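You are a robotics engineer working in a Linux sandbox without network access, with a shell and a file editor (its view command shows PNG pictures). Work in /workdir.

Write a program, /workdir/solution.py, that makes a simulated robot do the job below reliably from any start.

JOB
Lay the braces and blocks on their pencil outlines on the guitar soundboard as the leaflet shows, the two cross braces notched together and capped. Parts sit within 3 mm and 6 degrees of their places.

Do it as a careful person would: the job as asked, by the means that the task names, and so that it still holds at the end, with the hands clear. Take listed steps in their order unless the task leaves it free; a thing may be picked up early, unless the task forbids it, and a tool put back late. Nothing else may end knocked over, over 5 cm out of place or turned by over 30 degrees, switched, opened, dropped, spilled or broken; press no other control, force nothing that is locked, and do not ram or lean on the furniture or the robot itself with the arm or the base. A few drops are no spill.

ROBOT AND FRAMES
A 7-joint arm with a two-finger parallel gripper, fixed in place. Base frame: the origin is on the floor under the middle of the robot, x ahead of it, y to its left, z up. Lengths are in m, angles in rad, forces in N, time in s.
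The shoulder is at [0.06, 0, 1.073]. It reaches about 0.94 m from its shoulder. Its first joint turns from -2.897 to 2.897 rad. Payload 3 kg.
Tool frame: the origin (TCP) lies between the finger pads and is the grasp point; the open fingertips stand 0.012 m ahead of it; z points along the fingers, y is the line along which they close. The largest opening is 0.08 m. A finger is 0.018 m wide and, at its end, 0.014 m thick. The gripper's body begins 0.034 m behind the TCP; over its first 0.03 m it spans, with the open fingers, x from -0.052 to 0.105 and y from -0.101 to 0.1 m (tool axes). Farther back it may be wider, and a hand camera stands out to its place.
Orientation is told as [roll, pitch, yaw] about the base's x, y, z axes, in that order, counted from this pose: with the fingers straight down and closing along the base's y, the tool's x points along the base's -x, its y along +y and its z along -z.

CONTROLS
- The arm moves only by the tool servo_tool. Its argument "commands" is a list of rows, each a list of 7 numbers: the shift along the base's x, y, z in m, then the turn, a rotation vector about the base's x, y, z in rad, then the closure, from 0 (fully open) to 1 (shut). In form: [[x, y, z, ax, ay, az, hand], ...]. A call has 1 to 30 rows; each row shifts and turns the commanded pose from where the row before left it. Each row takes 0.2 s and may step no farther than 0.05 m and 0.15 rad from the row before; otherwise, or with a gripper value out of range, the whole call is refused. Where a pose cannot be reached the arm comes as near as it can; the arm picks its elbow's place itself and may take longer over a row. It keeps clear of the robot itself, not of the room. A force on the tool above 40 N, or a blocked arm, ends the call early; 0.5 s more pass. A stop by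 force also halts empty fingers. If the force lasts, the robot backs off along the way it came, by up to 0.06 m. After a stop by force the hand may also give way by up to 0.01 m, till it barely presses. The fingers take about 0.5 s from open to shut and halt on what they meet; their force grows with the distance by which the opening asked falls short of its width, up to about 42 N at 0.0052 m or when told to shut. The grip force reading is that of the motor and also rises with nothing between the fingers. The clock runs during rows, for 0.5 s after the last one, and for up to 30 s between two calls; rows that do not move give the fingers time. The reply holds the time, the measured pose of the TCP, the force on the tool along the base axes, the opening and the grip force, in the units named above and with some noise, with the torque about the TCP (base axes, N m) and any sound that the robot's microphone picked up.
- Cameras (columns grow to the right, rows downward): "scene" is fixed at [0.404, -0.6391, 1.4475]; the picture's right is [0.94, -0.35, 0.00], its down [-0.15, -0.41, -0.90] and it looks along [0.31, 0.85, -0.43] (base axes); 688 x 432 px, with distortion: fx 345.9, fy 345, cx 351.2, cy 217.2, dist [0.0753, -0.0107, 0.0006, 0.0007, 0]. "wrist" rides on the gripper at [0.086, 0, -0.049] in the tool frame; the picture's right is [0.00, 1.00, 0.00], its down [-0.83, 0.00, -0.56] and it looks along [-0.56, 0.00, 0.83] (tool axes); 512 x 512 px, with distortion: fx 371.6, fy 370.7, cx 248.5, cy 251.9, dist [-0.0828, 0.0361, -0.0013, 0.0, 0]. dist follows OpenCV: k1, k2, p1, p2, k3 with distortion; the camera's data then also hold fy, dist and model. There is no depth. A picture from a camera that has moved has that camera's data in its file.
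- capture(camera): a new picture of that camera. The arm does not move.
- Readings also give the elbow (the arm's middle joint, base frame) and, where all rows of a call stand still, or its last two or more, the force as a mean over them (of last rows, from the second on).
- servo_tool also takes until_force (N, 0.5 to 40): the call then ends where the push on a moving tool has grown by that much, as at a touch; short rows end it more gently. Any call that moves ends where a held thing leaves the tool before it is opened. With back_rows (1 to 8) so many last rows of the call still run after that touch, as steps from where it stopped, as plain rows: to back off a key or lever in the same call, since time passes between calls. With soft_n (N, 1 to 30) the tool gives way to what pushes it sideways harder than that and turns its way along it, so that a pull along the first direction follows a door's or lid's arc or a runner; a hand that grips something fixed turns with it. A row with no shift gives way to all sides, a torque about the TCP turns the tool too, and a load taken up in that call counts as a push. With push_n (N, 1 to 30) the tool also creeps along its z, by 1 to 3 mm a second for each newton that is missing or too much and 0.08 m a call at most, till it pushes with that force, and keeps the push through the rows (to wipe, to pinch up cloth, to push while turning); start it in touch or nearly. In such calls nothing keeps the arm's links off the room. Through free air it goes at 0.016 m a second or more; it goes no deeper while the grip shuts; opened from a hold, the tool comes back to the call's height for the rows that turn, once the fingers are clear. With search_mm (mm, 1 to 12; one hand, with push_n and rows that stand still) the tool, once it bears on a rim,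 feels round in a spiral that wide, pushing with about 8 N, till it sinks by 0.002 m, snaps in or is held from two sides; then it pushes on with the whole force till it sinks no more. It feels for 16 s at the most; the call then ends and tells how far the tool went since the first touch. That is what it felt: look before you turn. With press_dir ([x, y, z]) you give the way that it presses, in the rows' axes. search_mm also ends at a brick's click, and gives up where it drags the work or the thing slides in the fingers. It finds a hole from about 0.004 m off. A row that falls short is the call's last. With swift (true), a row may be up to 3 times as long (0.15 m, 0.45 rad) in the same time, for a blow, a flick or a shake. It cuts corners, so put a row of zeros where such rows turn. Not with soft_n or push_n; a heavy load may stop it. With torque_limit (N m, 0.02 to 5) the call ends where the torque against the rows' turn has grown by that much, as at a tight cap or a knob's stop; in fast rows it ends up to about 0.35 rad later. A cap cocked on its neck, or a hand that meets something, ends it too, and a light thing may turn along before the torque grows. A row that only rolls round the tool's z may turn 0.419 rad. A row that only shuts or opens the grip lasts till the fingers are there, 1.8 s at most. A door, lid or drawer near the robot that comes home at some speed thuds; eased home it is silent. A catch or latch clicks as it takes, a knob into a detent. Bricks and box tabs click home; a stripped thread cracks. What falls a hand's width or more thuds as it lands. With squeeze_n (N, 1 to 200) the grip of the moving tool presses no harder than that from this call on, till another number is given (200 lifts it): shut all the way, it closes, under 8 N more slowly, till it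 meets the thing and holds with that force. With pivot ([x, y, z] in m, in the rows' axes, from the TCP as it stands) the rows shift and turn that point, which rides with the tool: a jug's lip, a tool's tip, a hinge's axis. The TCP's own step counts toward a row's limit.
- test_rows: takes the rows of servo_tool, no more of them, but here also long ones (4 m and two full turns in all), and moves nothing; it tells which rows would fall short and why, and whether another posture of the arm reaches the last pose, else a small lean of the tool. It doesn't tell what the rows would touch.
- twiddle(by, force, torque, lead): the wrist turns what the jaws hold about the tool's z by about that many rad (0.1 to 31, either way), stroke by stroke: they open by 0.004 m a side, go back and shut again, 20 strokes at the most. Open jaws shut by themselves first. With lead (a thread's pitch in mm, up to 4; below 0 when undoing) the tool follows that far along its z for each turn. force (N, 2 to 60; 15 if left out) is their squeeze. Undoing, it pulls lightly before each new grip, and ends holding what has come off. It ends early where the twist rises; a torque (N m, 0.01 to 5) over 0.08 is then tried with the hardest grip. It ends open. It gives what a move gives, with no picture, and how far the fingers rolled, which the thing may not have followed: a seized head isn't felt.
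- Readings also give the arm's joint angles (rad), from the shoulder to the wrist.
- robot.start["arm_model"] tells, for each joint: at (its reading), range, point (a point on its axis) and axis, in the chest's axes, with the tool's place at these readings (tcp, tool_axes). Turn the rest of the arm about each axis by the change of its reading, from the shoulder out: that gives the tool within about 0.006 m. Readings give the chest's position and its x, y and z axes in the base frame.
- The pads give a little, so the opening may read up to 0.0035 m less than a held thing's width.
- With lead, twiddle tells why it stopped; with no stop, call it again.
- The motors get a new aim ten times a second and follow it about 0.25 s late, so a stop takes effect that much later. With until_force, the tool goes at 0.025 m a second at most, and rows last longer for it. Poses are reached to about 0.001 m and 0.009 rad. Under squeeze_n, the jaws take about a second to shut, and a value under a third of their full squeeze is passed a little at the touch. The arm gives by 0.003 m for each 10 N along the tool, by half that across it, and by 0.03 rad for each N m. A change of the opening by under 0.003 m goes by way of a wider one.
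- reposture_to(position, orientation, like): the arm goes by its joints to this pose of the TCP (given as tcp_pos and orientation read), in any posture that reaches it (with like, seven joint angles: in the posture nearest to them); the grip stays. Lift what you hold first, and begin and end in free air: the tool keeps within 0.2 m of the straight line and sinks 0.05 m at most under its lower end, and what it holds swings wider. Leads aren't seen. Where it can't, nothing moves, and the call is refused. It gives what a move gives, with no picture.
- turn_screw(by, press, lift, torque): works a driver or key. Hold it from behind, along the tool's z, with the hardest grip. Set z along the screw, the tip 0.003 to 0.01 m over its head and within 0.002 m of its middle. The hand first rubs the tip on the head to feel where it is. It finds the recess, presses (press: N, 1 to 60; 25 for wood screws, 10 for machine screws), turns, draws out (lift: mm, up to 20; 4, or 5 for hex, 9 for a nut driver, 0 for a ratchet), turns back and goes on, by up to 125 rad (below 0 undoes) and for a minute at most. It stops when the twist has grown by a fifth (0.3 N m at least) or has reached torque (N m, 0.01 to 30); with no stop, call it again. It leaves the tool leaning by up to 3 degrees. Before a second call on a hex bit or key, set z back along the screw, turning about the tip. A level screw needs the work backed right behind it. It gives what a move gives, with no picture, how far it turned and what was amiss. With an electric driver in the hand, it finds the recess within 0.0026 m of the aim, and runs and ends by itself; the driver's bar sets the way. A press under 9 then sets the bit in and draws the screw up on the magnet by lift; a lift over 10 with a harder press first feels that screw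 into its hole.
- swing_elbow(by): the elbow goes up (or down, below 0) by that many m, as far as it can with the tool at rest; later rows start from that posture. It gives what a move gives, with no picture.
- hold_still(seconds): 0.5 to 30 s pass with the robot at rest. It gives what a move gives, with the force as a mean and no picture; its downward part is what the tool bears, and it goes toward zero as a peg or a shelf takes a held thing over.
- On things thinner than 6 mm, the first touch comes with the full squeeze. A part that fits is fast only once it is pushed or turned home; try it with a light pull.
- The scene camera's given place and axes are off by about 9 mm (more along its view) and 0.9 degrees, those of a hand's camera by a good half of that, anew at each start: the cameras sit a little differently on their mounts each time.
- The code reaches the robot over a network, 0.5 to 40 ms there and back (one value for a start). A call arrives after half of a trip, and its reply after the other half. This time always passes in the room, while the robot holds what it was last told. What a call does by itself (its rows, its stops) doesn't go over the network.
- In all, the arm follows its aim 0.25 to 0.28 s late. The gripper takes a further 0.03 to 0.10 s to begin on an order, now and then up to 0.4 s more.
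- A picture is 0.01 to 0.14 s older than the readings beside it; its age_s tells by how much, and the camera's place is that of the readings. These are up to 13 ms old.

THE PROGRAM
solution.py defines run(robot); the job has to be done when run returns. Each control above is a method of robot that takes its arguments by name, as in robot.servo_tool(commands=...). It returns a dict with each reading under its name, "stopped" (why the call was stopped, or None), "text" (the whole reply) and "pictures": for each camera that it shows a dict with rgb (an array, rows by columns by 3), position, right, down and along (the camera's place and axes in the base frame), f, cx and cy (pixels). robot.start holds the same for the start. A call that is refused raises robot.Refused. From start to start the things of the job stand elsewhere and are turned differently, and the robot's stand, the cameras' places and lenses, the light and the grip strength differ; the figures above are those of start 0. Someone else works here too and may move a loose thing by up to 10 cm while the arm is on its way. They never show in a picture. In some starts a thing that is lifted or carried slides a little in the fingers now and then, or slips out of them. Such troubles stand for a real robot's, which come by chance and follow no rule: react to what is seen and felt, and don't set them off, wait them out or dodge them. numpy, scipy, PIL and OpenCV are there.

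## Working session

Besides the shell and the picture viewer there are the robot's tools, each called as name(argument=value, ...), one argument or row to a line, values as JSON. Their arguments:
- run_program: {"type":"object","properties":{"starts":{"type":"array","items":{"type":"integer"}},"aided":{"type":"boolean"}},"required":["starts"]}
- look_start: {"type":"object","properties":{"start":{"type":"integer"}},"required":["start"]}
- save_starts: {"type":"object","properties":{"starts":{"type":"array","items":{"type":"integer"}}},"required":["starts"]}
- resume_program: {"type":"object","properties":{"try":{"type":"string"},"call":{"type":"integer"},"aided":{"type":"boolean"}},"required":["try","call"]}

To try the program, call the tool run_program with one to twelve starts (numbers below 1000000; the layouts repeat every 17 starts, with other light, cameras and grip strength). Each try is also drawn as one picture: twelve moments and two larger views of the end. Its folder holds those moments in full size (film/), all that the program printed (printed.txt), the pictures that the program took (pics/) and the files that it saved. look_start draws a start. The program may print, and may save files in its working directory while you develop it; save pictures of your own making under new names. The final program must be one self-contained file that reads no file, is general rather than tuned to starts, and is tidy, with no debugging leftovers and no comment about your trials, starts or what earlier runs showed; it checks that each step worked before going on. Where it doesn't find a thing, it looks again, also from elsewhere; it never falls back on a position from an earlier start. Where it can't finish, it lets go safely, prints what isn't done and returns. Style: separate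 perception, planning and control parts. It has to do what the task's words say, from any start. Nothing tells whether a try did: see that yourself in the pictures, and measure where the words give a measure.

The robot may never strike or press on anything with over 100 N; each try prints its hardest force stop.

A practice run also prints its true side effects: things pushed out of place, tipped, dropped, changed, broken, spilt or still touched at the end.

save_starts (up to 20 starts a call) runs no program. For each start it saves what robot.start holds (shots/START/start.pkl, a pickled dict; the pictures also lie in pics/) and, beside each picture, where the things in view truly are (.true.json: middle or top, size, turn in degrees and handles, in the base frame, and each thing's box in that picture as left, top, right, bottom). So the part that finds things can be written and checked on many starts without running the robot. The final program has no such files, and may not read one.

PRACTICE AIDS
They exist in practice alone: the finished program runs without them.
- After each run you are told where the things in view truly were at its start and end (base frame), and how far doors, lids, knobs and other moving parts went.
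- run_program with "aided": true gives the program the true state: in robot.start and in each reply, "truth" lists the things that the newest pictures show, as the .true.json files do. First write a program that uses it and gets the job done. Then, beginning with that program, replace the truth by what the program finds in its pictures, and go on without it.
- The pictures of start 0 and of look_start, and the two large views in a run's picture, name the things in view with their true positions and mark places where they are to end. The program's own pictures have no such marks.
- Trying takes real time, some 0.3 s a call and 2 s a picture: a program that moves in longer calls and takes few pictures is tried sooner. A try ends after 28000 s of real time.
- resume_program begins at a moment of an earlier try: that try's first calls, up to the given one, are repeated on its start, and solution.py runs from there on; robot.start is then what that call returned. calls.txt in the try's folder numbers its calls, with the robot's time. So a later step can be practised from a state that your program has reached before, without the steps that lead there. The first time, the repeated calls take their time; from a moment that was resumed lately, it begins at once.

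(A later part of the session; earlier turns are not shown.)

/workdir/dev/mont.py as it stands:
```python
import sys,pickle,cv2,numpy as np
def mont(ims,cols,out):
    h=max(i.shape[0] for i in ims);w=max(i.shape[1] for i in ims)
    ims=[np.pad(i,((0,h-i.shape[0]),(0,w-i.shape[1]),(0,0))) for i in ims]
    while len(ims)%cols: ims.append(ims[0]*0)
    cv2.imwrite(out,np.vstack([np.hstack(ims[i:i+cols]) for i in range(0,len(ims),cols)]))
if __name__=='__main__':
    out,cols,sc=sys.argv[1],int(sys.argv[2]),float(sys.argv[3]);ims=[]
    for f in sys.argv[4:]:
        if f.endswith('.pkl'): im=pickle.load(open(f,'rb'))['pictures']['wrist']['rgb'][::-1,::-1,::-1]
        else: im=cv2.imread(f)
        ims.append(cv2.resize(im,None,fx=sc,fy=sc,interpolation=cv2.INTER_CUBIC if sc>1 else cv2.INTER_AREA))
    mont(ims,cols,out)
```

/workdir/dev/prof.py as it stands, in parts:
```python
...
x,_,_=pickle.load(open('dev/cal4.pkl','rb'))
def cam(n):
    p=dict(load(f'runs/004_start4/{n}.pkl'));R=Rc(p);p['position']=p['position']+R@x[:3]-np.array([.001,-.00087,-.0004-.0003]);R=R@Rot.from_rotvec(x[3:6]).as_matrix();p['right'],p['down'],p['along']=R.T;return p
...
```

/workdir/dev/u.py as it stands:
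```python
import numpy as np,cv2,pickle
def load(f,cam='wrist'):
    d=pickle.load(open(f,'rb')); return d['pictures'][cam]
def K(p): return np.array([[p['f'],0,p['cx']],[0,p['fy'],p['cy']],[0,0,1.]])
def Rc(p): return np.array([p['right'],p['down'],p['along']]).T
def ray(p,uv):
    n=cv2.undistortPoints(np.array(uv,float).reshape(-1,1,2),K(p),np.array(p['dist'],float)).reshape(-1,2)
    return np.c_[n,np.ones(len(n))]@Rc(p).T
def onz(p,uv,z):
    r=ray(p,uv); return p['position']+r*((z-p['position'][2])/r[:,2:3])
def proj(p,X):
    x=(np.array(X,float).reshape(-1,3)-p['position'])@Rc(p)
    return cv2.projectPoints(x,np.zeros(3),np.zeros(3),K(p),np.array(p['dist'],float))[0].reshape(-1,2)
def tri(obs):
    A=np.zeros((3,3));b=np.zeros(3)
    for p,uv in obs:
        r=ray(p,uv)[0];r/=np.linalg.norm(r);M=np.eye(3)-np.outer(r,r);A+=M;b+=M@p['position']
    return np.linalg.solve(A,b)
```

View /workdir/v/p.png

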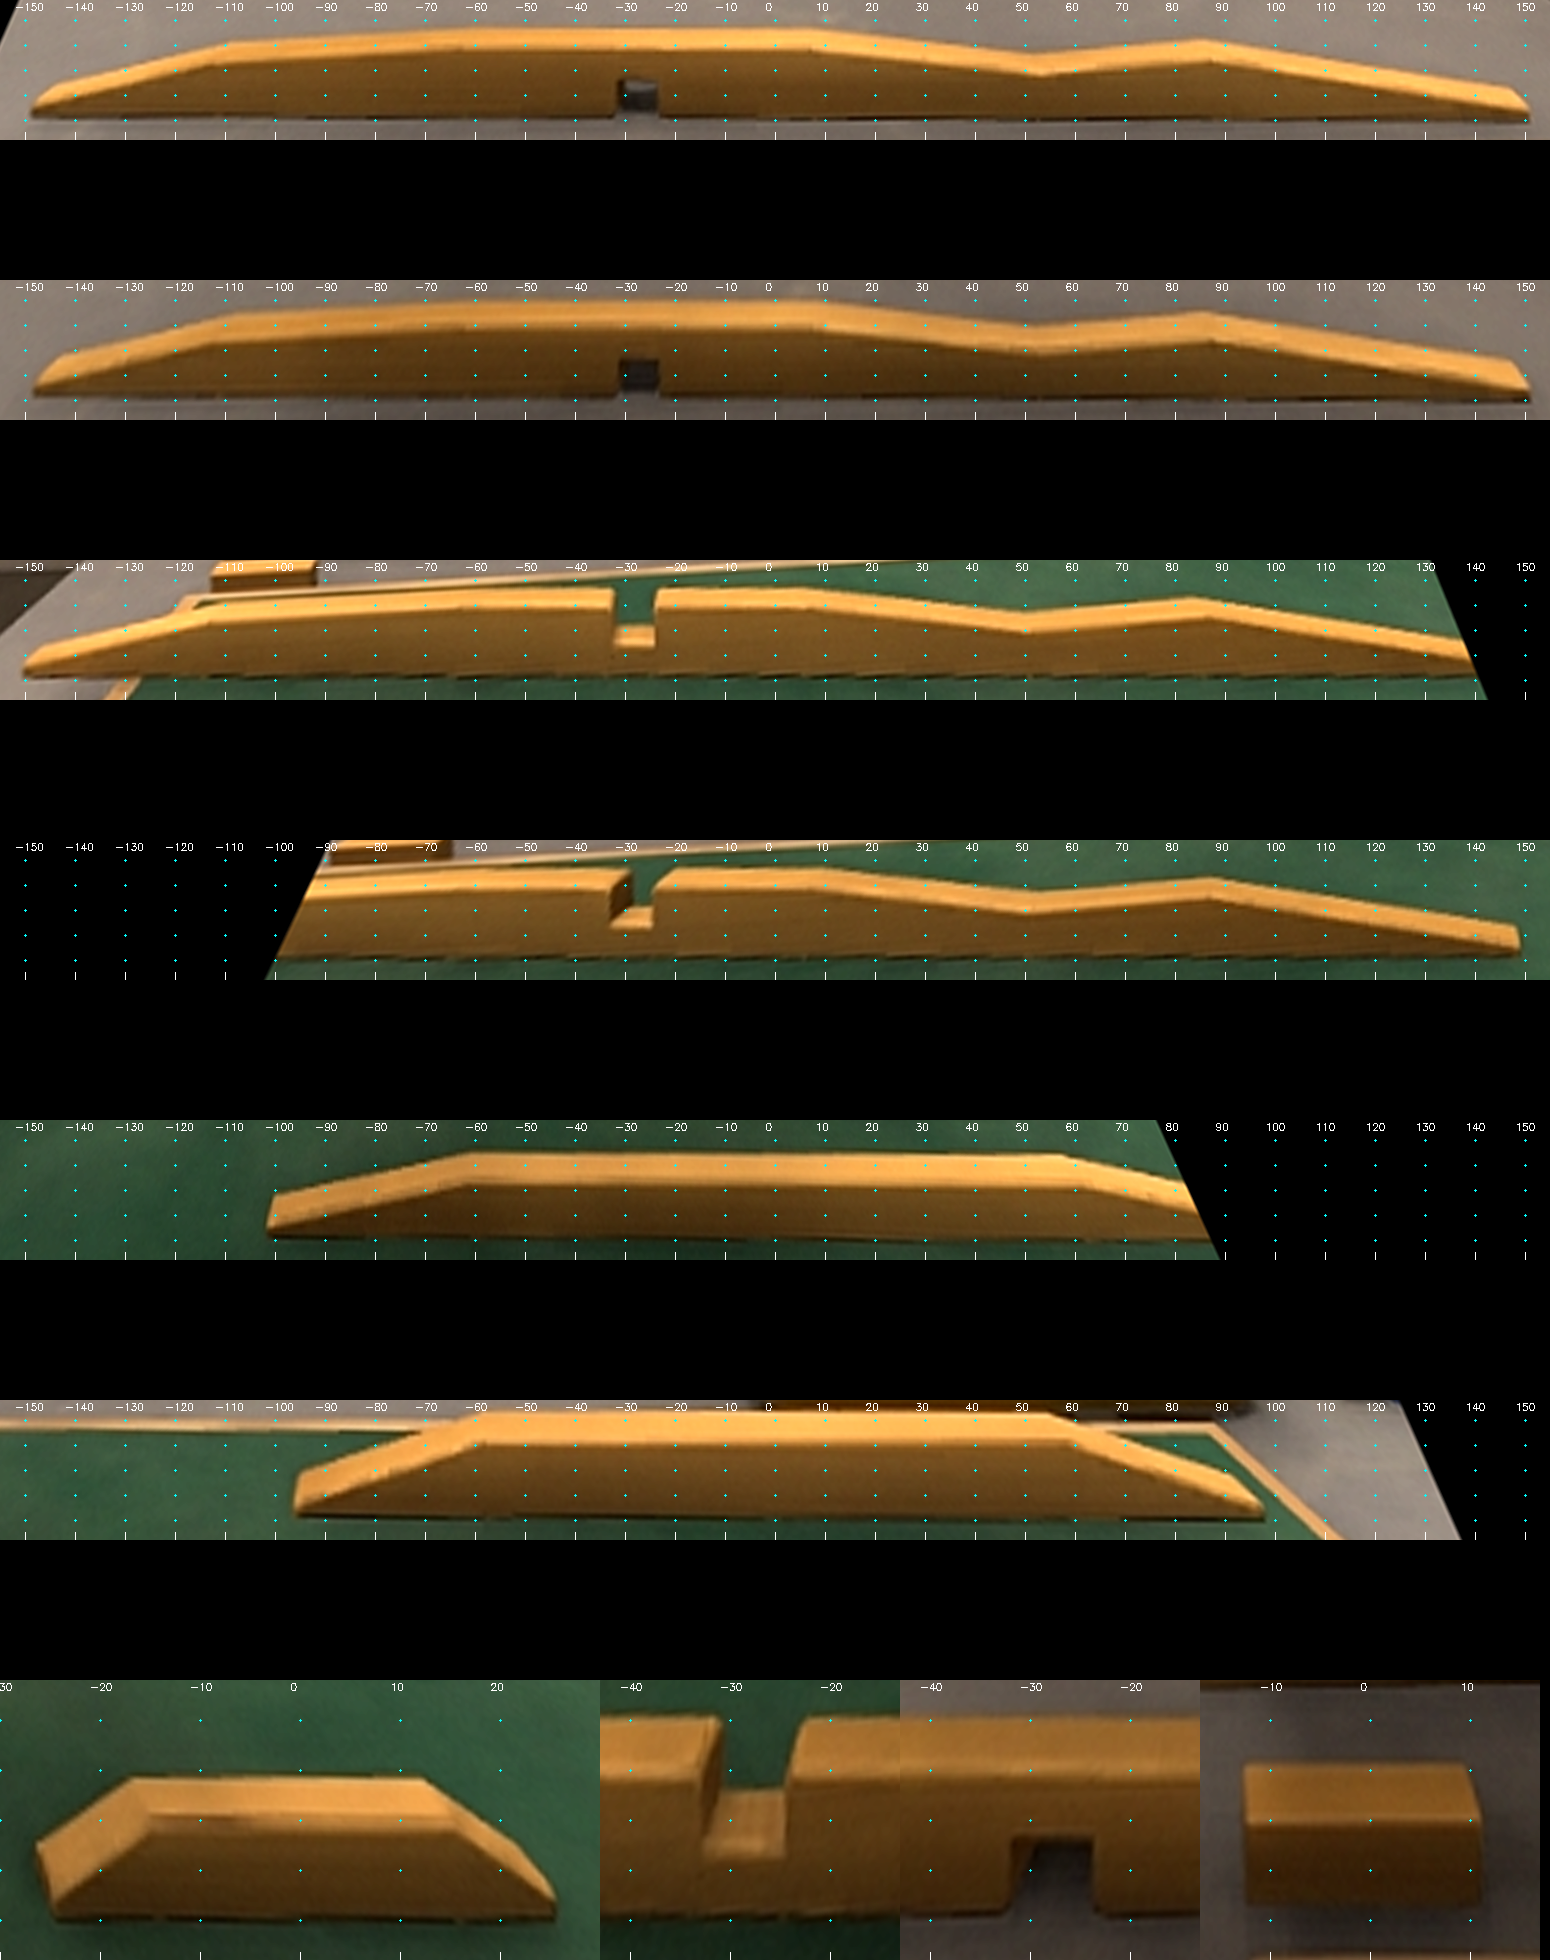

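View /workdir/v/q.png

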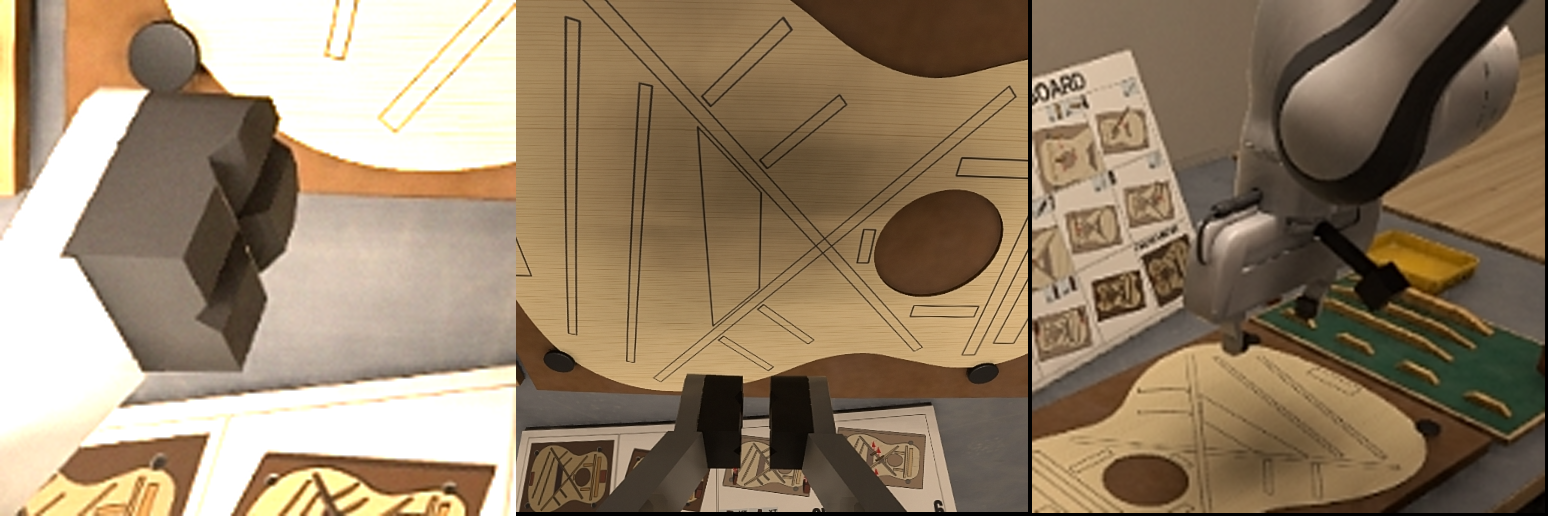

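```bash
cd /workdir; cat > dev/fix.py <<'E'
import sys;sys.path.insert(0,'dev')
from prof import *
def cam5(n):
    p=dict(load(f'runs/005_start4/{n}.pkl'));R=Rc(p);p['position']=p['position']+R@x[:3]-np.array([.001,-.00087,-.0007]);R=R@Rot.from_rotvec(x[3:6]).as_matrix();p['right'],p['down'],p['along']=R.T;return p
O=np.array([.5349,.0879])
def ortho(p,z,xr,yr,res=0.0005):
    xs=np.arange(*xr,res);ys=np.arange(*yr,res);X,Y=np.meshgrid(xs,ys,indexing='ij')
    w=proj(p,np.stack([X+O[0],Y+O[1],X*0+z],-1)).reshape(*X.shape,2).astype(np.float32)
    return cv2.remap(p['rgb'],w[...,0],w[...,1],cv2.INTER_LINEAR).astype(float),xs,ys
p=cam5('c00');im,xs,ys=ortho(p,.764,(-.2,.2),(-.25,.25))
m=(im[...,1]>115)&(im[...,2]/(im[...,0]+1)<0.68);m=cv2.morphologyEx(m.astype(np.uint8),cv2.MORPH_CLOSE,np.ones((5,5)));n,l=cv2.connectedComponents(m);m=l==l[400,300]
print(ys[m.any(0)][[0,-1]])
print([(y,round(xs[m[:,np.argmin(abs(ys-y/1e3))]].min()*1e3),round(xs[m[:,np.argmin(abs(ys-y/1e3))]].max()*1e3)) for y in [-205,-200,-190,-175,-160,-140,-115,-90,-60,-30,0,20,40,60,90,115,140,160,175,185,190]])
f=lambda x,y:(511-(x+.5)/2.5+.5,511-(y+.5)/2.5+.5)
p=dict(load('runs/003_start4/a1.pkl'));R=Rc(p);p['position']=p['position']+R@x[:3]-np.array([.001,-.00087,-.0007]);R=R@Rot.from_rotvec(x[3:6]).as_matrix();p['right'],p['down'],p['along']=R.T
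print('workboard',onz(p,[f(116,1057),f(1211,1084),f(131,285),f(1229,297)],.761)[:,:2]-O)
for z in(.766,.77,.775):
  print('clamps',z,(onz(p,[f(292,377),f(1146,409),f(281,975),f(1133,979),f(1133+30,979)],z)[:,:2]-O).round(4).tolist())
print('leaflet',onz(p,[f(348,217)],.741)[:,:2]-O, 'table edge',onz(p,[f(0,1137),f(1270,1170)],.74)[:,:2]-O)
g=lambda x,y:(511-x,511-y)
print('matL',onz(cam('m2'),[g(1259-1024,53),g(1266-1024,425),g(1497-1024,417)],.752)[:,:2]-O)
print('matR',onz(cam('n1'),[g(620-512,321),g(929-512,326)],.752)[:,:2]-O,onz(cam('n2'),[g(1171-1024,212),g(1447-1024,216)],.752)[:,:2]-O)
n4=cam('n6');print('tray',[tri([(n4,g(a-1024,b-512)),(cam('n2'),g(c-1024,d))]) for a,b,c,d in [(1232,684,1474,178),(1375,686,1474,356)]])
c3=cam5('c03');c5=cam5('c05')
from mont import mont
mont([cv2.resize(cam('m2')['rgb'][170:280,170:280,::-1],None,fx=4,fy=4,interpolation=2)]+[ortho(cam('m1'),.767,(-.075,-.035),(.37,.41),0.0001)[0][...,::-1].astype(np.uint8),ortho(cam('m0'),.767,(-.075,-.035),(.37,.41),0.0001)[0][...,::-1].astype(np.uint8)],3,'v/q.png')
for n in ['c03','c05','c09','c11']:
    q=cam5(n)
    print(n,[proj(q,[[*(O+c),.77]])[0].round().tolist() for c in [(-.113,.140),(-.11,-.19)]])
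E
python3 dev/fix.py
```

```text
[-0.209   0.1925]
[(-205, -53, 53), (-200, -74, 74), (-190, -99, 100), (-175, -120, 120), (-160, -132, 124), (-140, -142, 142), (-115, -146, 146), (-90, -145, 145), (-60, -137, 137), (-30, -124, 124), (0, -106, 105), (20, -98, 98), (40, -95, 94), (60, -98, 97), (90, -107, 106), (115, -112, 111), (140, -106, 106), (160, -103, 102), (175, -91, 90), (185, -77, 76), (190, -57, 57)]
workboard [[-0.15683479  0.21221165]
 [-0.15628821 -0.22961189]
 [ 0.15682984  0.21176522]
 [ 0.15941856 -0.22942393]]
clamps 0.766 [[0.1175, 0.1413], [0.1116, -0.1929], [-0.1181, 0.1413], [-0.1119, -0.1932], [-0.1119, -0.2053]]
clamps 0.77 [[0.1164, 0.1396], [0.1105, -0.1908], [-0.1166, 0.1396], [-0.1105, -0.1911], [-0.1105, -0.203]]
clamps 0.775 [[0.115, 0.1375], [0.1091, -0.1883], [-0.1147, 0.1375], [-0.1087, -0.1885], [-0.1087, -0.2003]]
leaflet [[0.19346095 0.13036767]] table edge [[-0.20455838  0.27721097]
 [-0.20342146 -0.26976146]]
matL [[ 0.16890786  0.44408679]
 [-0.15861731  0.43050922]
 [-0.14986894  0.23178317]]
matR [[-0.16321162 -0.25415892]
 [-0.1626311  -0.45291844]] [[ 0.16518253 -0.25399224]
 [ 0.16598579 -0.4531155 ]]
tray [array([ 0.7261075 , -0.37613104,  0.77136719]), array([ 0.6049967 , -0.3739981 ,  0.77368398])]
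c03 [[479.0, 115.0], [-42.0, 109.0]]
c05 [[45.0, 52.0], [134.0, 395.0]]
c09 [[357.0, 378.0], [464.0, -13.0]]
c11 [[88.0, 377.0], [442.0, 367.0]]
```

View /workdir/v/q.png

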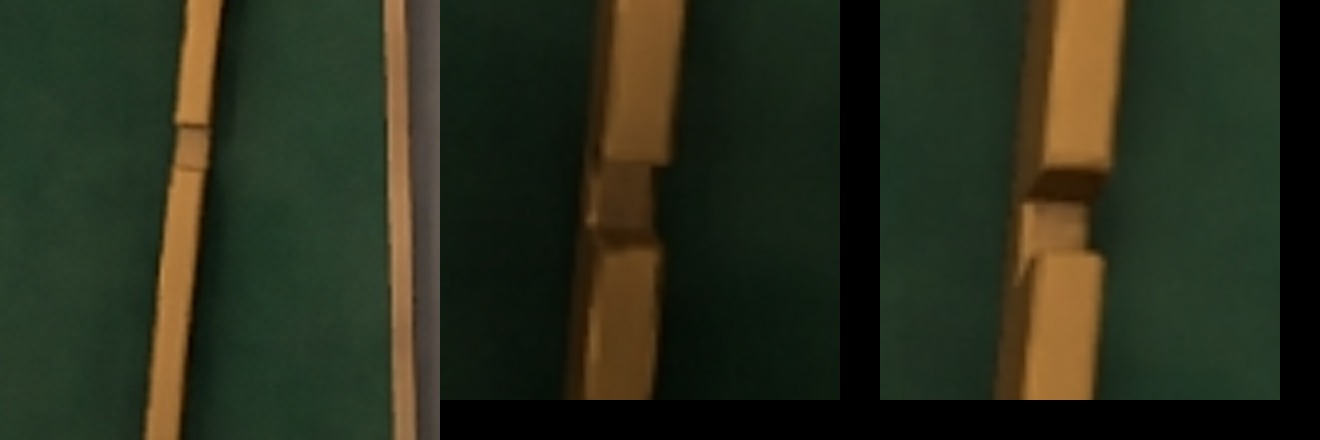

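```bash
cd /workdir; mkdir -p src
cat > src/00_head.py <<'E'
"""Lay the braces and blocks on their pencil outlines on a guitar soundboard.

The program has four parts: the job's drawing, perception, planning and control; the
job at the end strings them together in the leaflet's order.  Lengths are in m and angles
in rad unless a table says otherwise.  Poses are 4 x 4 matrices in the robot's base frame.
The board frame has its origin on the soundboard's face where the cross braces meet,
y toward the neck and z up.
"""
import itertools
from dataclasses import dataclass, field

import cv2
import numpy as np
from scipy import ndimage
from scipy.spatial.transform import Rotation

MM = 0.001
UP = np.array([0.0, 0.0, 1.0])


# ======================================================================================
# Geometry
# ======================================================================================

def frame(position=(0, 0, 0), axes=None):
    pose = np.eye(4)
    pose[:3, 3] = position
    if axes is not None:
        pose[:3, :3] = axes
    return pose


def shift(x=0.0, y=0.0, z=0.0):
    return frame((x, y, z))


def turn(x=0.0, y=0.0, z=0.0):
    """The pose that turns by this rotation vector."""
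    return frame(axes=cv2.Rodrigues(np.array([x, y, z], float))[0])


def twist(step):
    """The pose for a shift and a rotation vector, given as six numbers."""
    return shift(*step[:3]) @ turn(*step[3:6])


def inverse(pose):
    return frame(-pose[:3, :3].T @ pose[:3, 3], pose[:3, :3].T)


def apply(pose, points):
    return np.asarray(points, float) @ pose[:3, :3].T + pose[:3, 3]


def rotation_vector(axes):
    return Rotation.from_matrix(axes[:3, :3]).as_rotvec()


def wrap(angle):
    return (angle + np.pi) % (2 * np.pi) - np.pi


def unit(vectors):
    return vectors / np.maximum(np.linalg.norm(vectors, axis=-1, keepdims=True), 1e-12)


def at_height(points, z):
    points = np.asarray(points, float)
    return np.concatenate([points, np.full(points.shape[:-1] + (1,), z)], axis=-1)


def rectangle(length, width, x=0.0, y=0.0):
    return np.array([(1, 1), (-1, 1), (-1, -1), (1, -1)]) * (length / 2, width / 2) + (x, y)


def circle(radius, x=0.0, y=0.0):
    angles = np.linspace(0, 2 * np.pi, 32, endpoint=False)
    return np.c_[x + radius * np.cos(angles), y + radius * np.sin(angles)]


def along_outline(polygon, spacing):
    """Evenly spaced points on a closed polygon, and its direction at each."""
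    points, directions = [], []
    for a, b in zip(polygon, np.roll(polygon, -1, axis=0)):
        count = max(1, int(np.linalg.norm(b - a) / spacing))
        points.append(a + np.outer((np.arange(count) + 0.5) / count, b - a))
        directions.append(np.tile(unit(b - a), (count, 1)))
    return np.vstack(points), np.vstack(directions)


def fill(image, polygon, value):
    """Paint a polygon that is given in (column, row) pixels."""
    corners = np.round(np.clip(polygon, -1e5, 1e5) * 16).astype(np.int32)
    cv2.fillPoly(image, [corners], value, shift=4)


def robust_fit(residuals, guess, prior, scale, rounds=4):
    """Gauss-Newton with Cauchy weights; prior is each number's spread about zero."""
    values = np.array(guess, float)
    for _ in range(rounds):
        errors = residuals(values)
        slopes = np.array([(residuals(values + 1e-6 * e) - errors) / 1e-6
                           for e in np.eye(len(values))]).T
        spread = max(scale, 2 * np.median(np.abs(errors)))
        weights = 1 / (spread ** 2 + errors ** 2)
        stiffness = 1 / np.square(prior)
        values -= np.linalg.solve(slopes.T @ (slopes * weights[:, None]) + np.diag(stiffness),
                                  slopes.T @ (weights * errors) + stiffness * values)
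    return values


E
cat > src/10_drawing.py <<'E'
# ======================================================================================
# The job's drawing: the parts, their places and the things that they lie among
# ======================================================================================

class Shape:
    """A part's body: a side profile (x, z, in mm) of one width, or a flat plan (x, y).

    Its origin is in the middle of the face that goes on the soundboard.
    """

    def __init__(self, name, wood, profile, depth, flat=False):
        self.name, self.wood = name, wood
        profile = np.array(profile, float) * MM
        depth *= MM
        count = len(profile)
        if flat:
            ends = [at_height(profile, z) for z in (0, depth)]
        else:
            ends = [at_height(profile, y)[:, [0, 2, 1]] for y in (depth / 2, -depth / 2)]
        self.corners = np.vstack(ends)
        self.size = np.ptp(self.corners, axis=0)
        self.middle = np.array([0, 0, self.size[2] / 2])
        ring = list(range(count))
        self.faces = [ring[::-1], [count + i for i in ring]]
        self.faces += [[i, (i + 1) % count, (i + 1) % count + count, i + count] for i in ring]
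        self.normals = unit(np.array([
            np.cross(self.corners[f], np.roll(self.corners[f], -1, axis=0)).sum(axis=0)
            for f in self.faces]))
        self.footprint = profile if flat else rectangle(*self.size[:2])


def box(name, wood, length, width, height):
    return Shape(name, wood, rectangle(length, height, y=height / 2), width)


def tapered(name, length, width, height):
    end, shoulder = length / 2, 0.3 * length
    return Shape(name, "spruce", [(-end, 0), (end, 0), (end, 2.5), (shoulder, height),
                                  (-shoulder, height), (-end, 2.5)], width)


def cross_brace(name, notch_up):
    near, far = NOTCH_AT / MM - 4.2, NOTCH_AT / MM + 4.2
    under = [] if notch_up else [(near, 0), (near, 7.7), (far, 7.7), (far, 0)]
    over = [(far, 15), (far, 7.3), (near, 7.3), (near, 15)] if notch_up else []
    return Shape(name, "spruce", [(-150, 0), *under, (150, 0), (150, 2.5), (87, 12.8), (52, 9.8),
                                  (10, 15), *over, (-60, 15), (-113, 12.5), (-150, 2.5)], 7)


NOTCH_AT = -28 * MM
PLATE = Shape("bridge plate", "rosewood", [(-69, -16), (69, -16), (33.8, 16), (-33.8, 16)], 4, True)
FLAT = box("wide flat brace", "spruce", 168, 16, 5)
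STRIP = box("soundhole strip", "spruce", 46, 10, 6)
SHORT = box("short soundhole block", "spruce", 24, 7, 9)
LOWER = cross_brace("lower cross brace", notch_up=True)
UPPER = cross_brace("upper cross brace", notch_up=False)
CAP = box("lap cap", "rosewood", 36, 7, 5)
THICK = tapered("thick upper bar", 194, 10, 16)
TONE = tapered("long tone bar", 204, 6, 12)
FINGER = tapered("finger brace", 50, 6, 10)
NECK = box("neck block", "mahogany", 52, 28, 56)
TAIL = box("tail block", "mahogany", 56, 16, 56)

# In the leaflet's order: shape, x, y, z in mm and turn in degrees, in the board frame.
PLACES = [(shape, shift(x * MM, y * MM, z * MM) @ turn(z=np.radians(angle)))
          for shape, x, y, z, angle in [
    (FLAT, 0, 146, 0, 0), (PLATE, 0, -54, 0, 0),
    (SHORT, 0, 25.6, 0, 0), (STRIP, 52, 90, 0, 90), (STRIP, -52, 90, 0, 90),
    (LOWER, 20.81, -18.74, 0, -42),
    (UPPER, -20.81, -18.74, 0, -138),
    (CAP, 0, 0, 15, -42),
    (THICK, 0, 123, 0, 0),
    (TONE, 11, -114.9, 0, -12.3), (TONE, -17, -148, 0, -15),
    (FINGER, 98, -46.5, 0, 48), (FINGER, 66.85, -18.35, 0, 48),
    (FINGER, -66.85, -18.35, 0, -48), (FINGER, -98, -46.5, 0, -48),
    (NECK, 0, 174, 0, 0), (TAIL, 0, -195, 0, 0)]]

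HALF_SOUNDBOARD = np.array([
    (0, -209), (53, -205), (74, -200), (99, -190), (120, -175), (132, -160), (142, -140),
    (146, -115), (145, -90), (137, -60), (124, -30), (106, 0), (98, 20), (95, 40), (98, 60),
    (107, 90), (112, 115), (109, 140), (103, 160), (91, 175), (77, 185), (57, 190)]) * MM
SOUNDBOARD = np.vstack([HALF_SOUNDBOARD, [(0, 0.1925)], HALF_SOUNDBOARD[:0:-1] * (-1, 1)])
SOUNDHOLE = circle(0.0385, y=0.070)
WORKBOARD = rectangle(0.315, 0.442, y=-0.009)
CLAMPS = [circle(0.012, side * x, y) for side in (1, -1) for x, y in ((0.1165, 0.14), (0.1105, -0.191))]
MAT_SIZE, MAT_RIM = np.array([0.329, 0.199]), 0.005

# Heights over the soundboard's face, and that face's usual height as a first guess.
BENCH_Z, MAT_Z, RISER_Z, WORKBOARD_Z, CLAMP_Z, TRAY_Z = -0.024, -0.012, -0.004, -0.003, 0.007, 0.011
USUAL_HEIGHT = 0.76

# The robot: tool axes with the fingers down, the hand camera's usual seat, and the shoulder.
FINGERS_DOWN = frame(axes=np.diag([-1.0, 1.0, -1.0]))
CAMERA_SEAT = shift(0.086, 0, -0.049) @ turn(y=-0.598) @ turn(z=np.pi / 2)
SHOULDER = np.array([0.06, 0.0, 1.073])
FINGERTIP, FULL_OPENING = 0.012, 0.08


E
cat > src/20_camera.py <<'E'
# ======================================================================================
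# Perception: cameras, and where the soundboard lies
# ======================================================================================

class View:
    """One picture, with the camera's pose and the tool's pose at the time."""

    def __init__(self, picture, tool=None, opening=None):
        self.rgb = np.asarray(picture["rgb"], np.float32)
        self.told = frame(picture["position"],
                          np.array([picture["right"], picture["down"], picture["along"]]).T)
        self.pose, self.tool, self.opening = self.told, tool, opening
        self.focal = np.array([picture["f"], picture.get("fy", picture["f"])])
        self.centre = np.array([picture["cx"], picture["cy"]])
        self.lens = np.array(picture.get("dist", np.zeros(5)), float)
        self.clear = np.ones(self.rgb.shape[:2], np.uint8)
        if tool is not None:
            self.mask_fingers()

    def project(self, points, pose=None):
        """Pixels (column, row) of these points; what the lens can't see goes far outside."""
        pose = self.pose if pose is None else pose
        local = (np.asarray(points, float) - pose[:3, 3]) @ pose[:3, :3]
        depth = np.maximum(local[..., 2], 1e-3)
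        x, y = local[..., 0] / depth, local[..., 1] / depth
        r2 = np.minimum(x * x + y * y, 2.0)
        k1, k2, p1, p2, k3 = self.lens
        radial = 1 + r2 * (k1 + r2 * (k2 + r2 * k3))
        near = r2 < 2.0
        return np.stack([x * radial + near * (2 * p1 * x * y + p2 * (r2 + 2 * x * x)),
                         y * radial + near * (p1 * (r2 + 2 * y * y) + 2 * p2 * x * y)],
                        axis=-1) * self.focal + self.centre

    def mask_fingers(self):
        for side in (1, -1):
            inner = self.opening / 2 - 0.0005
            sections = ((0.013, 0, 0.0155), (-0.012, 0, 0.017), (-0.045, 0.002, 0.03))
            for pair in zip(sections, sections[1:]):
                corners = [(x, side * (inner + y), z) for z, *ys in pair for y in ys
                           for x in (-0.0115, 0.0115)]
                pixels = self.project(apply(self.tool, corners)).astype(np.float32)
                fill(self.clear, cv2.convexHull(pixels)[:, 0], 0)

    def shows(self, pixels):
        return sample(self.clear, pixels, cv2.INTER_NEAREST, cv2.BORDER_CONSTANT) > 0

    def brightness(self):
        return cv2.GaussianBlur(np.log(self.rgb.sum(axis=2) + 10), (0, 0), 0.6)


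def sample(image, pixels, method=cv2.INTER_LINEAR, border=cv2.BORDER_REPLICATE):
    """The image's values at an array of (column, row) positions."""
    shape = pixels.shape[:-1]
    if not pixels.size:
        return np.zeros(shape + image.shape[2:], image.dtype)
    grid = np.clip(pixels, -1e4, 1e4).astype(np.float32).reshape(shape[0], -1, 2)
    return cv2.remap(image, grid, None, method, borderMode=border).reshape(shape + image.shape[2:])


class Grid:
    """Square cells over a patch of a horizontal frame; rows go with x and columns with y."""

    def __init__(self, pose, x_range, y_range, cell):
        self.pose, self.cell = pose, cell
        self.origin = np.array([x_range[0], y_range[0]])
        self.shape = tuple(int(round((high - low) / cell)) + 1 for low, high in (x_range, y_range))

    def local(self, rows, columns):
        return np.stack([rows, columns], axis=-1) * self.cell + self.origin

    def points(self, z=0.0):
        return apply(self.pose, at_height(self.local(*np.indices(self.shape)), z))

    def pixels(self, local):
        return ((np.asarray(local)[..., :2] - self.origin) / self.cell)[..., ::-1]

    def paint(self, image, polygon, value):
        fill(image, self.pixels(polygon), value)


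def match_soundboard(view, around, reach, angles, cell):
    """Best (score, board pose) for the pale guitar shape on its dark workboard."""
    patch = Grid(np.eye(4), *zip(WORKBOARD.min(axis=0), WORKBOARD.max(axis=0)), cell)
    template = np.zeros(patch.shape, np.float32)
    patch.paint(template, SOUNDBOARD, 1)
    patch.paint(template, SOUNDHOLE, 0)
    green = np.log(view.rgb[..., 1] + 10)
    best = (-1.0, around)
    for angle in angles:
        grid = Grid(around @ turn(z=angle), *zip(WORKBOARD.min(axis=0) - reach,
                                                 WORKBOARD.max(axis=0) + reach), cell)
        pixels = view.project(grid.points())
        image = np.where(view.shows(pixels), sample(green, pixels), np.median(green))
        scores = cv2.matchTemplate(image.astype(np.float32), template, cv2.TM_CCOEFF_NORMED)
        scores[cv2.matchTemplate(image.astype(np.float32), template - template.mean(),
                                 cv2.TM_CCORR) < 0.05 * template.size] = -1
        row, column = np.unravel_index(scores.argmax(), scores.shape)
        if scores[row, column] > best[0]:
            best = (scores[row, column], grid.pose @ shift(row * cell - reach, column * cell - reach))
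    return best


def find_soundboard(view, around, reach):
    _, rough = match_soundboard(view, around, reach, np.radians(np.arange(0, 360, 10)), 0.008)
    return match_soundboard(view, rough, 0.016, np.radians(np.arange(-8, 8.1, 1)), 0.002)


def peak_offsets(response):
    """Per row: the index of the greatest value, refined by a parabola, and whether it is inside."""
    top = response.argmax(axis=1)
    inside = (top > 0) & (top < response.shape[1] - 1)
    top = np.clip(top, 1, response.shape[1] - 2)
    before, at, after = (response[np.arange(len(top)), top + i] for i in (-1, 0, 1))
    return top + np.clip((before - after) / (2 * (before + after - 2 * at) - 1e-9), -1, 1), inside


def find_marks(view, board, polygons, reach, pencil):
    """Find pencil lines, or edges that are bright on their left, near where they should be.

    Gives their points in the board frame, the pixels found and the directions across.
    """
    points, directions = (at_height(np.vstack(a), 0) for a in
                          zip(*(along_outline(p, 0.008) for p in polygons)))
    pixels = view.project(apply(board, points))
    along = unit(view.project(apply(board, points + MM * directions)) - pixels)
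    across = along[:, ::-1] * (-1, 1)
    steps = np.arange(-reach - 2, reach + 2.01, 0.25)
    line = pixels[:, None] + across[:, None] * steps[:, None]
    brightness = view.brightness()
    values = np.mean([sample(brightness, line + along[:, None] * t, cv2.INTER_CUBIC)
                      for t in (-1.5, 0, 1.5)], axis=0)
    if pencil:
        response, least = (values[:, :-16] + values[:, 16:]) / 2 - values[:, 8:-8], 0.05
    else:
        response, least = values[:, :-16] - values[:, 16:], 0.45
    index, inside = peak_offsets(response)
    good = inside & (response.max(axis=1) > least) & view.shows(line).all(axis=1)
    return points[good], (pixels + across * (index * 0.25 - reach)[:, None])[good], across[good]


class Calibration:
    """The hand camera's true seat and the board's pose, from the pencil drawing in several views."""

    def __init__(self, views, board):
        told = np.vstack([np.c_[v.told[:3, :3], np.eye(3)] for v in views])
        gaps = np.concatenate([v.told[:3, 3] - v.tool[:3, 3] for v in views])
        self.offset = shift(*-np.linalg.lstsq(told, gaps, rcond=None)[0][3:])
        outlines = [apply(place, at_height(shape.footprint, 0))[:, :2]
                    for shape, place in PLACES if shape is not CAP]
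        edges = [SOUNDBOARD, SOUNDHOLE[::-1]]
        values = np.zeros(10)
        for polygons, reach in ((edges, 20), (edges, 6), (outlines, 2.5), (outlines, 1.5)):
            self.take(values, board, views)
            marks = [find_marks(v, self.board, polygons, reach, polygons is outlines) for v in views]

            def residuals(trial):
                self.take(trial, board, views)
                return np.concatenate([((v.project(apply(self.board, points)) - found) * across).sum(axis=1)
                                       for v, (points, found, across) in zip(views, marks)])

            values = robust_fit(residuals, values, [0.02] * 3 + [0.05] * 3 + [0.05] * 4, 0.3)
        errors = residuals(values)
        self.error, self.count = np.median(np.abs(errors)), len(errors)
        seats = np.array([inverse(v.tool) @ v.pose for v in views])
        self.seat = frame(seats[:, :3, 3].mean(axis=0), Rotation.from_matrix(seats[:, :3, :3]).mean().as_matrix())

    def take(self, values, board, views):
        self.correction = twist(values[:6])
        self.board = board @ shift(*values[6:9]) @ turn(z=values[9])
        for view in views:
            view.pose = self.offset @ view.told @ self.correction

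    def correct(self, view):
        view.pose = self.offset @ view.told @ self.correction
        return view


E
cat > src/50_reach.py <<'E'
# ======================================================================================
# Planning: what the arm reaches, and where to look from
# ======================================================================================

def azimuth(point):
    return np.arctan2(point[1] - SHOULDER[1], point[0] - SHOULDER[0])


def heading_and_lean(tool):
    """The tool's turn about the vertical, as the wrist unwinds it, and its lean after that."""
    quaternion = Rotation.from_matrix((tool @ FINGERS_DOWN)[:3, :3]).as_quat()
    middle = azimuth(tool[:3, 3]) + np.pi / 4
    heading = middle + wrap(2 * np.arctan2(quaternion[2], quaternion[3]) - middle)
    return heading, rotation_vector(turn(z=-heading) @ tool @ FINGERS_DOWN)


def tool_pose(position, heading, lean=(0, 0, 0)):
    return shift(*position) @ turn(z=heading) @ turn(*lean) @ FINGERS_DOWN


def reach_margin(tool):
    """How far, roughly in m, a tool pose is inside what the arm can do."""
    axis = tool[:3, 2]
    flange = tool[:3, 3] - 0.207 * axis - SHOULDER
    wrist = np.linalg.norm(flange - 0.088 * unit(flange - axis * (flange @ axis)))
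    twisted = heading_and_lean(tool)[0] - azimuth(tool[:3, 3])
    return min(0.712 - wrist, wrist - 0.185, 0.1 * (twisted + 2.0), 0.1 * (3.55 - twisted))


def between(start, end, step=0.045, angle=0.13):
    """Tool poses on the straight way from start (left out) to end."""
    (first, lean_first), (last, lean_last) = heading_and_lean(start), heading_and_lean(end)
    swing = np.hypot(last - first, np.linalg.norm(lean_last - lean_first))
    count = int(np.ceil(max(np.linalg.norm(end[:3, 3] - start[:3, 3]) / step, swing / angle, 1e-6)))
    return [tool_pose(start[:3, 3] + t * (end[:3, 3] - start[:3, 3]), first + t * (last - first),
                      lean_first + t * (lean_last - lean_first))
            for t in np.arange(1, count + 1) / count]


def viewpoints(eye, target, heading):
    """Reachable tool poses that put the camera at eye, aimed at target; the handiest first."""
    axis = unit(np.asarray(target) - eye)
    right = unit(np.cross(axis, (0.8, 0.6, 0.0)) if abs(axis[2]) > 0.9 else np.cross(axis, UP))
    camera = frame(eye, np.array([right, np.cross(axis, right), axis]).T)
    rated = []
    for roll in np.arange(0, 2 * np.pi, np.pi / 12):
        tool = camera @ turn(z=roll) @ inverse(CAMERA_SEAT)
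        turned, lean = heading_and_lean(tool)
        if reach_margin(tool) > 0.015 and np.linalg.norm(lean) < 0.9:
            rated.append((abs(turned - heading) + 2 * np.linalg.norm(lean), roll, tool))
    return [tool for _, _, tool in sorted(rated, key=lambda r: r[:2])]


def aimed_at(target, distance, heading, pitch):
    """The tool pose whose camera sees target from this distance."""
    tool = tool_pose((0, 0, 0), heading, (0, pitch, 0))
    return shift(*(target - apply(tool @ CAMERA_SEAT, (0, 0, distance)))) @ tool


E
cat > dev/t_collect.py <<'E'
import pickle, time
class Arm:
    def __init__(self, robot):
        self.robot, self.reading, self.closure = robot, robot.start, 0.0
    @property
    def pose(self):
        return frame(self.reading["tcp_pos"], Rotation.from_euler("xyz", self.reading["orientation"]).as_matrix()) @ FINGERS_DOWN
    def go(self, *poses):
        path=[self.pose]
        for p in poses: path+=between(path[-1],p)
        rows=[[*(b[:3,3]-a[:3,3]),*rotation_vector(b@inverse(a)),self.closure] for a,b in zip(path,path[1:])]+[[0]*6+[self.closure]]
        for i in range(0,len(rows),30):
            self.reading=self.robot.servo_tool(commands=[[float(x) for x in r] for r in rows[i:i+30]])
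        e=np.linalg.norm(self.pose[:3,3]-poses[-1][:3,3])
        if e>0.006 or self.reading['stopped']: print('SHORT',e,self.reading['stopped'],self.reading['joint angles'],reach_margin(poses[-1]))
LOG=[]
def run(robot):
    arm=Arm(robot)
    def shot(tag):
        r=robot.capture(camera='wrist'); p=dict(r['pictures']['wrist'])
        LOG.append(dict(tag=tag,pic=p,tool=arm.pose,opening=arm.reading['width'],truth=r.get('truth'),joints=arm.reading['joint angles']))
        return View(p,arm.pose,arm.reading['width'])
    def look(eye,target):
        eye=np.array(eye)
        for _ in range(10):
            c=viewpoints(eye,target,heading_and_lean(arm.pose)[0])
            if c: return arm.go(c[0])
            eye=eye+0.03*unit((SHOULDER-eye)*(1,1,0))
    score,board=find_soundboard(View(robot.start['pictures']['scene']),shift(0.06,0,USUAL_HEIGHT),0.85)
    print('scene',score,board[:3,3],np.degrees(rotation_vector(board)))
    arm.go(shift(z=max(0,1.08-arm.pose[2,3]))@arm.pose)
    az=azimuth(board[:3,3]); c=board[:3,3]
    arm.go(aimed_at(c,0.38,az,0.45)); views=[shot('cal')]
    score,board=find_soundboard(views[0],board,0.12); c=board[:3,3]
    print('wrist',score,board[:3,3],np.degrees(rotation_vector(board)))
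    for d,h,p in [(0.26,-1.5,0),(0.22,-0.6,0.45),(0.22,0.3,0),(0.26,1.5,0),(0.24,2.2,0.55),(0.30,3.0,0.15)]:
        arm.go(aimed_at(c,d,az+h,p)); views.append(shot('cal'))
    t=time.process_time(); cal=Calibration(views,board); board=cal.board
    print('cal',cal.error,cal.count,np.round(board[:3,3],4),np.degrees(rotation_vector(board)),np.round(cal.correction[:3,3]*1e3,1),np.round(rotation_vector(cal.correction)*1e3,1),np.round(cal.offset[:3,3]*1e3,1),time.process_time()-t)
    for side in (1,-1):
        for e,t in [((0.10,0.22),(0.13,0.24)),((0.10,0.46),(0.14,0.50)),((-0.10,0.48),(-0.04,0.50)),((-0.10,0.24),(-0.04,0.22))][::side]:
            look(apply(board,(e[0],side*e[1],0.34)),apply(board,(t[0],side*t[1],0))); shot('survey')
    pickle.dump(dict(log=LOG,board=board,truth=robot.start.get('truth')),open('rec.pkl','wb'))
E
cat > dev/build.sh <<'E'
#!/bin/bash
cd /workdir; cat src/*.py "$@" > solution.py; python3 -m py_compile solution.py
E
chmod +x dev/build.sh; dev/build.sh dev/t_collect.py; python3 - <<'E'
from solution import *
import pickle,glob,time
for s in range(17):
    d=pickle.load(open(f'shots/{s}/start.pkl','rb'));t=time.time()
    sc,b=find_soundboard(View(d['pictures']['scene']),shift(0.06,0,USUAL_HEIGHT),0.85);print(s,round(sc,2),b[:2,3].round(3),np.degrees(rotation_vector(b))[2].round(),round(time.time()-t,1))
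V=[]
for f in sorted(glob.glob('runs/005_start4/c*.pkl')):
    d=pickle.load(open(f,'rb'));m=d['move'];V.append(View(d['pictures']['wrist'],frame(m['tcp_pos'],Rotation.from_euler('xyz',m['orientation']).as_matrix())@FINGERS_DOWN,m['width']))
sc,b=find_soundboard(V[0],shift(.5,.1,.76),.12);print(sc,b[:3,3]);t=time.time()
c=Calibration(V,b);print(c.error,c.count,c.board[:3,3],c.correction[:3,3],rotation_vector(c.correction),time.time()-t,c.seat.round(4),CAMERA_SEAT.round(4))
print(LOWER.normals[:4],PLATE.normals,FLAT.normals)
E
```

```text
0 0.51 [0.477 0.321] 41.0 1.3
1 0.89 [ 0.502 -0.076] 0.0 1.3
2 0.97 [0.452 0.383] 45.0 1.3
3 0.89 [0.388 0.374] 45.0 1.4
4 0.88 [0.564 0.078] 1.0 1.4
5 0.91 [ 0.43  -0.056] -1.0 1.3
6 0.93 [ 0.494 -0.016] 0.0 1.4
7 0.85 [0.447 0.355] 45.0 1.2
8 0.83 [0.576 0.13 ] 0.0 1.3
9 0.95 [0.433 0.409] 45.0 1.3
10 0.92 [0.54  0.086] 0.0 1.2
11 0.94 [0.423 0.392] 45.0 1.3
12 0.75 [ 0.55 -0.  ] 1.0 1.3
13 0.92 [0.421 0.431] 45.0 1.2
14 0.92 [0.412 0.29 ] 44.0 1.2
15 0.89 [0.455 0.35 ] 45.0 1.2
16 0.88 [0.508 0.098] -1.0 1.2
0.92071354 [0.53596449 0.08193049 0.76      ]
0.1388680917893072 6055 [0.5348971  0.08789914 0.76364321] [ 0.0007407  -0.00037678 -0.00147525] [ 0.00218579  0.00840607 -0.01818999] 1.7053196430206299 [[ 2.140e-02 -8.281e-01 -5.601e-01  8.710e-02]
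 [ 9.998e-01  1.990e-02  8.800e-03  8.000e-04]
 [ 3.900e-03 -5.602e-01  8.284e-01 -4.980e-02]
 [ 0.000e+00  0.000e+00  0.000e+00  1.000e+00]] [[ 0.     -0.8265 -0.563   0.086 ]
 [ 1.      0.      0.      0.    ]
 [ 0.     -0.563   0.8265 -0.049 ]
 [ 0.      0.      0.      1.    ]]
[[ 0.00000000e+00  1.00000000e+00  0.00000000e+00]
 [-2.49875494e-19 -1.00000000e+00  0.00000000e+00]
 [ 0.00000000e+00  0.00000000e+00 -1.00000000e+00]
 [ 1.00000000e+00  0.00000000e+00  0.00000000e+00]] [[ 0.          0.         -1.        ]
 [ 0.          0.          1.        ]
 [ 0.         -1.          0.        ]
 [ 0.67267279  0.73994007  0.        ]
 [ 0.          1.          0.        ]
 [-0.67267279  0.73994007  0.        ]] [[ 0.  1.  0.]
 [ 0. -1.  0.]
 [ 0.  0.  1.]
 [-1.  0.  0.]
 [ 0.  0. -1.]
 [ 1.  0.  0.]]
```

run_program(
  starts=[0,7],
  aided=true,
)

```text
start 0: the program ran to its end; ended at 37 s after 31 calls; force stops 0; side effects: none; picture: runs/006_start0/film.png
truly, at the start (base frame, m): rosewood bridge plate middle [0.371, 0.586, 0.762], turned -46.0 degrees; wide flat brace middle [0.329, 0.609, 0.762], turned 44.0 degrees; soundhole strip middle [0.233, 0.518, 0.763], turned 44.0 degrees; soundhole strip middle [0.183, 0.47, 0.763], turned 44.0 degrees; short soundhole block middle [0.21, 0.464, 0.756], turned 50.0 degrees; lower cross brace middle [0.128, 0.643, 0.756], turned 6.0 degrees; upper cross brace middle [0.244, 0.597, 0.759], turned 44.0 degrees; rosewood lap cap middle [0.274, 0.493, 0.762], turned 44.0 degrees; thick upper bar middle [0.866, -0.012, 0.756], turned 127.0 degrees; long tone bar middle [0.804, 0.104, 0.758], turned 45.0 degrees; long tone bar middle [0.88, 0.231, 0.755], turned -138.0 degrees; neck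 block middle [0.75, -0.105, 0.768], turned -172.0 degrees; tail block middle [0.602, -0.028, 0.768], turned 28.0 degrees; finger brace middle [0.782, 0.218, 0.757], turned 45.0 degrees; finger brace middle [0.725, 0.161, 0.757], turned 45.0 degrees; finger brace middle [0.669, 0.105, 0.757], turned 45.0 degrees
truly, at the end (base frame, m): rosewood bridge plate middle [0.371, 0.586, 0.762], turned -46.0 degrees; wide flat brace middle [0.329, 0.609, 0.762], turned 44.0 degrees; soundhole strip middle [0.233, 0.518, 0.763], turned 44.0 degrees; soundhole strip middle [0.183, 0.47, 0.763], turned 44.0 degrees; short soundhole block middle [0.21, 0.464, 0.756], turned 50.0 degrees; lower cross brace middle [0.128, 0.643, 0.756], turned 6.0 degrees; upper cross brace middle [0.244, 0.597, 0.759], turned 44.0 degrees; rosewood lap cap middle [0.274, 0.493, 0.762], turned 44.0 degrees; thick upper bar middle [0.866, -0.012, 0.756], turned 127.0 degrees; long tone bar middle [0.804, 0.104, 0.758], turned 45.0 degrees; long tone bar middle [0.88, 0.231, 0.755], turned -138.0 degrees; neck block middle [0.75, -0.105, 0.768], turned -172.0 degrees; tail block middle [0.602, -0.028, 0.768], turned 28.0 degrees; finger brace middle [0.782, 0.218, 0.757], turned 45.0 degrees; finger brace middle [0.725, 0.161, 0.757], turned 45.0 degrees; finger brace middle [0.669, 0.105, 0.757], turned 45.0 degrees
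scene 0.50577295 [0.47702762 0.32120797 0.76      ] [ 0.  0. 41.]
wrist 0.8936219 [0.49756069 0.33091571 0.76      ] [ 0.  0. 45.]
cal 0.10273959806408325 3292 [0.493  0.3343 0.7636] [ 0.          0.         45.20809863] [ 4.1 -2.8 -9.6] [ 2.   0.3 -8.3] [1.6 0.  0.6] 0.9199611879999998
SHORT 0.15907548902236465 None [2.756, -0.588, -2.859, 1.436, -2.843, -0.414, -0.545] 0.036973685698321115
SHORT 0.2694646967032169 None [2.812, -0.539, -2.876, 1.508, -2.847, -0.372, -0.503] 0.0664720496564021

start 7: the program ran to its end; ended at 36 s after 31 calls; force stops 0; side effects: none; picture: runs/006_start7/film.png
truly, at the start (base frame, m): rosewood bridge plate middle [0.329, 0.622, 0.762], turned -45.0 degrees; wide flat brace middle [0.286, 0.643, 0.762], turned 45.0 degrees; soundhole strip middle [0.192, 0.55, 0.763], turned 45.0 degrees; soundhole strip middle [0.143, 0.501, 0.763], turned 45.0 degrees; short soundhole block middle [0.344, 0.22, 0.744], turned 74.0 degrees; lower cross brace middle [0.11, 0.723, 0.748], turned 26.0 degrees; upper cross brace middle [0.186, 0.648, 0.759], turned 39.0 degrees; rosewood lap cap middle [0.233, 0.526, 0.762], turned 45.0 degrees; thick upper bar middle [0.798, 0.11, 0.76], turned 45.0 degrees; long tone bar middle [0.769, 0.139, 0.758], turned 45.0 degrees; long tone bar middle [0.569, -0.013, 0.743], turned -39.0 degrees; neck block middle [0.814, 0.006, 0.768], turned 20.0 degrees; tail block middle [0.765, -0.041, 0.768], turned -113.0 degrees; finger brace middle [0.747, 0.253, 0.757], turned 45.0 degrees; finger brace middle [0.69, 0.197, 0.757], turned 45.0 degrees; finger brace middle [0.634, 0.14, 0.757], turned 45.0 degrees
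truly, at the end (base frame, m): rosewood bridge plate middle [0.329, 0.622, 0.762], turned -45.0 degrees; wide flat brace middle [0.286, 0.643, 0.762], turned 45.0 degrees; soundhole strip middle [0.192, 0.55, 0.763], turned 45.0 degrees; soundhole strip middle [0.143, 0.501, 0.763], turned 45.0 degrees; short soundhole block middle [0.344, 0.22, 0.744], turned 74.0 degrees; lower cross brace middle [0.11, 0.723, 0.748], turned 26.0 degrees; upper cross brace middle [0.186, 0.648, 0.759], turned 39.0 degrees; rosewood lap cap middle [0.233, 0.526, 0.762], turned 45.0 degrees; thick upper bar middle [0.798, 0.11, 0.76], turned 45.0 degrees; long tone bar middle [0.769, 0.139, 0.758], turned 45.0 degrees; long tone bar middle [0.569, -0.013, 0.743], turned -39.0 degrees; neck block middle [0.814, 0.006, 0.768], turned 20.0 degrees; tail block middle [0.765, -0.041, 0.768], turned -113.0 degrees; finger brace middle [0.747, 0.253, 0.757], turned 45.0 degrees; finger brace middle [0.69, 0.197, 0.757], turned 45.0 degrees; finger brace middle [0.634, 0.14, 0.757], turned 45.0 degrees
scene 0.84885234 [0.44682284 0.35490159 0.76      ] [ 0.  0. 45.]
wrist 0.90493655 [0.45813655 0.37187216 0.76      ] [ 0.  0. 45.]
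cal 0.11041258410527185 3175 [0.4576 0.3697 0.7636] [ 0.          0.         45.13072093] [-0.4 -0.6  3.8] [-0.8 -1.7 -4.3] [-1.6  0.7  0.4] 0.9318727129999997
SHORT 0.153308452300392 None [2.812, -0.468, -2.876, 1.621, -2.824, -0.342, -0.511] 0.041888391657021275
SHORT 0.2839431498971731 None [2.826, -0.452, -2.864, 1.646, -2.862, -0.325, -0.457] 0.07345872935997631
```

```bash
cd /workdir; python3 - <<'E'
import pickle,sys,glob;sys.path.insert(0,'dev')
from mont import mont
import cv2
d=pickle.load(open(sorted(glob.glob('runs/*_start0/rec.pkl'))[-1],'rb'))
mont([cv2.resize(l['pic']['rgb'][...,::-1],None,fx=.55,fy=.55,interpolation=3) for l in d['log']],5,'v/q.png')
E
```

```text
(no output)
```

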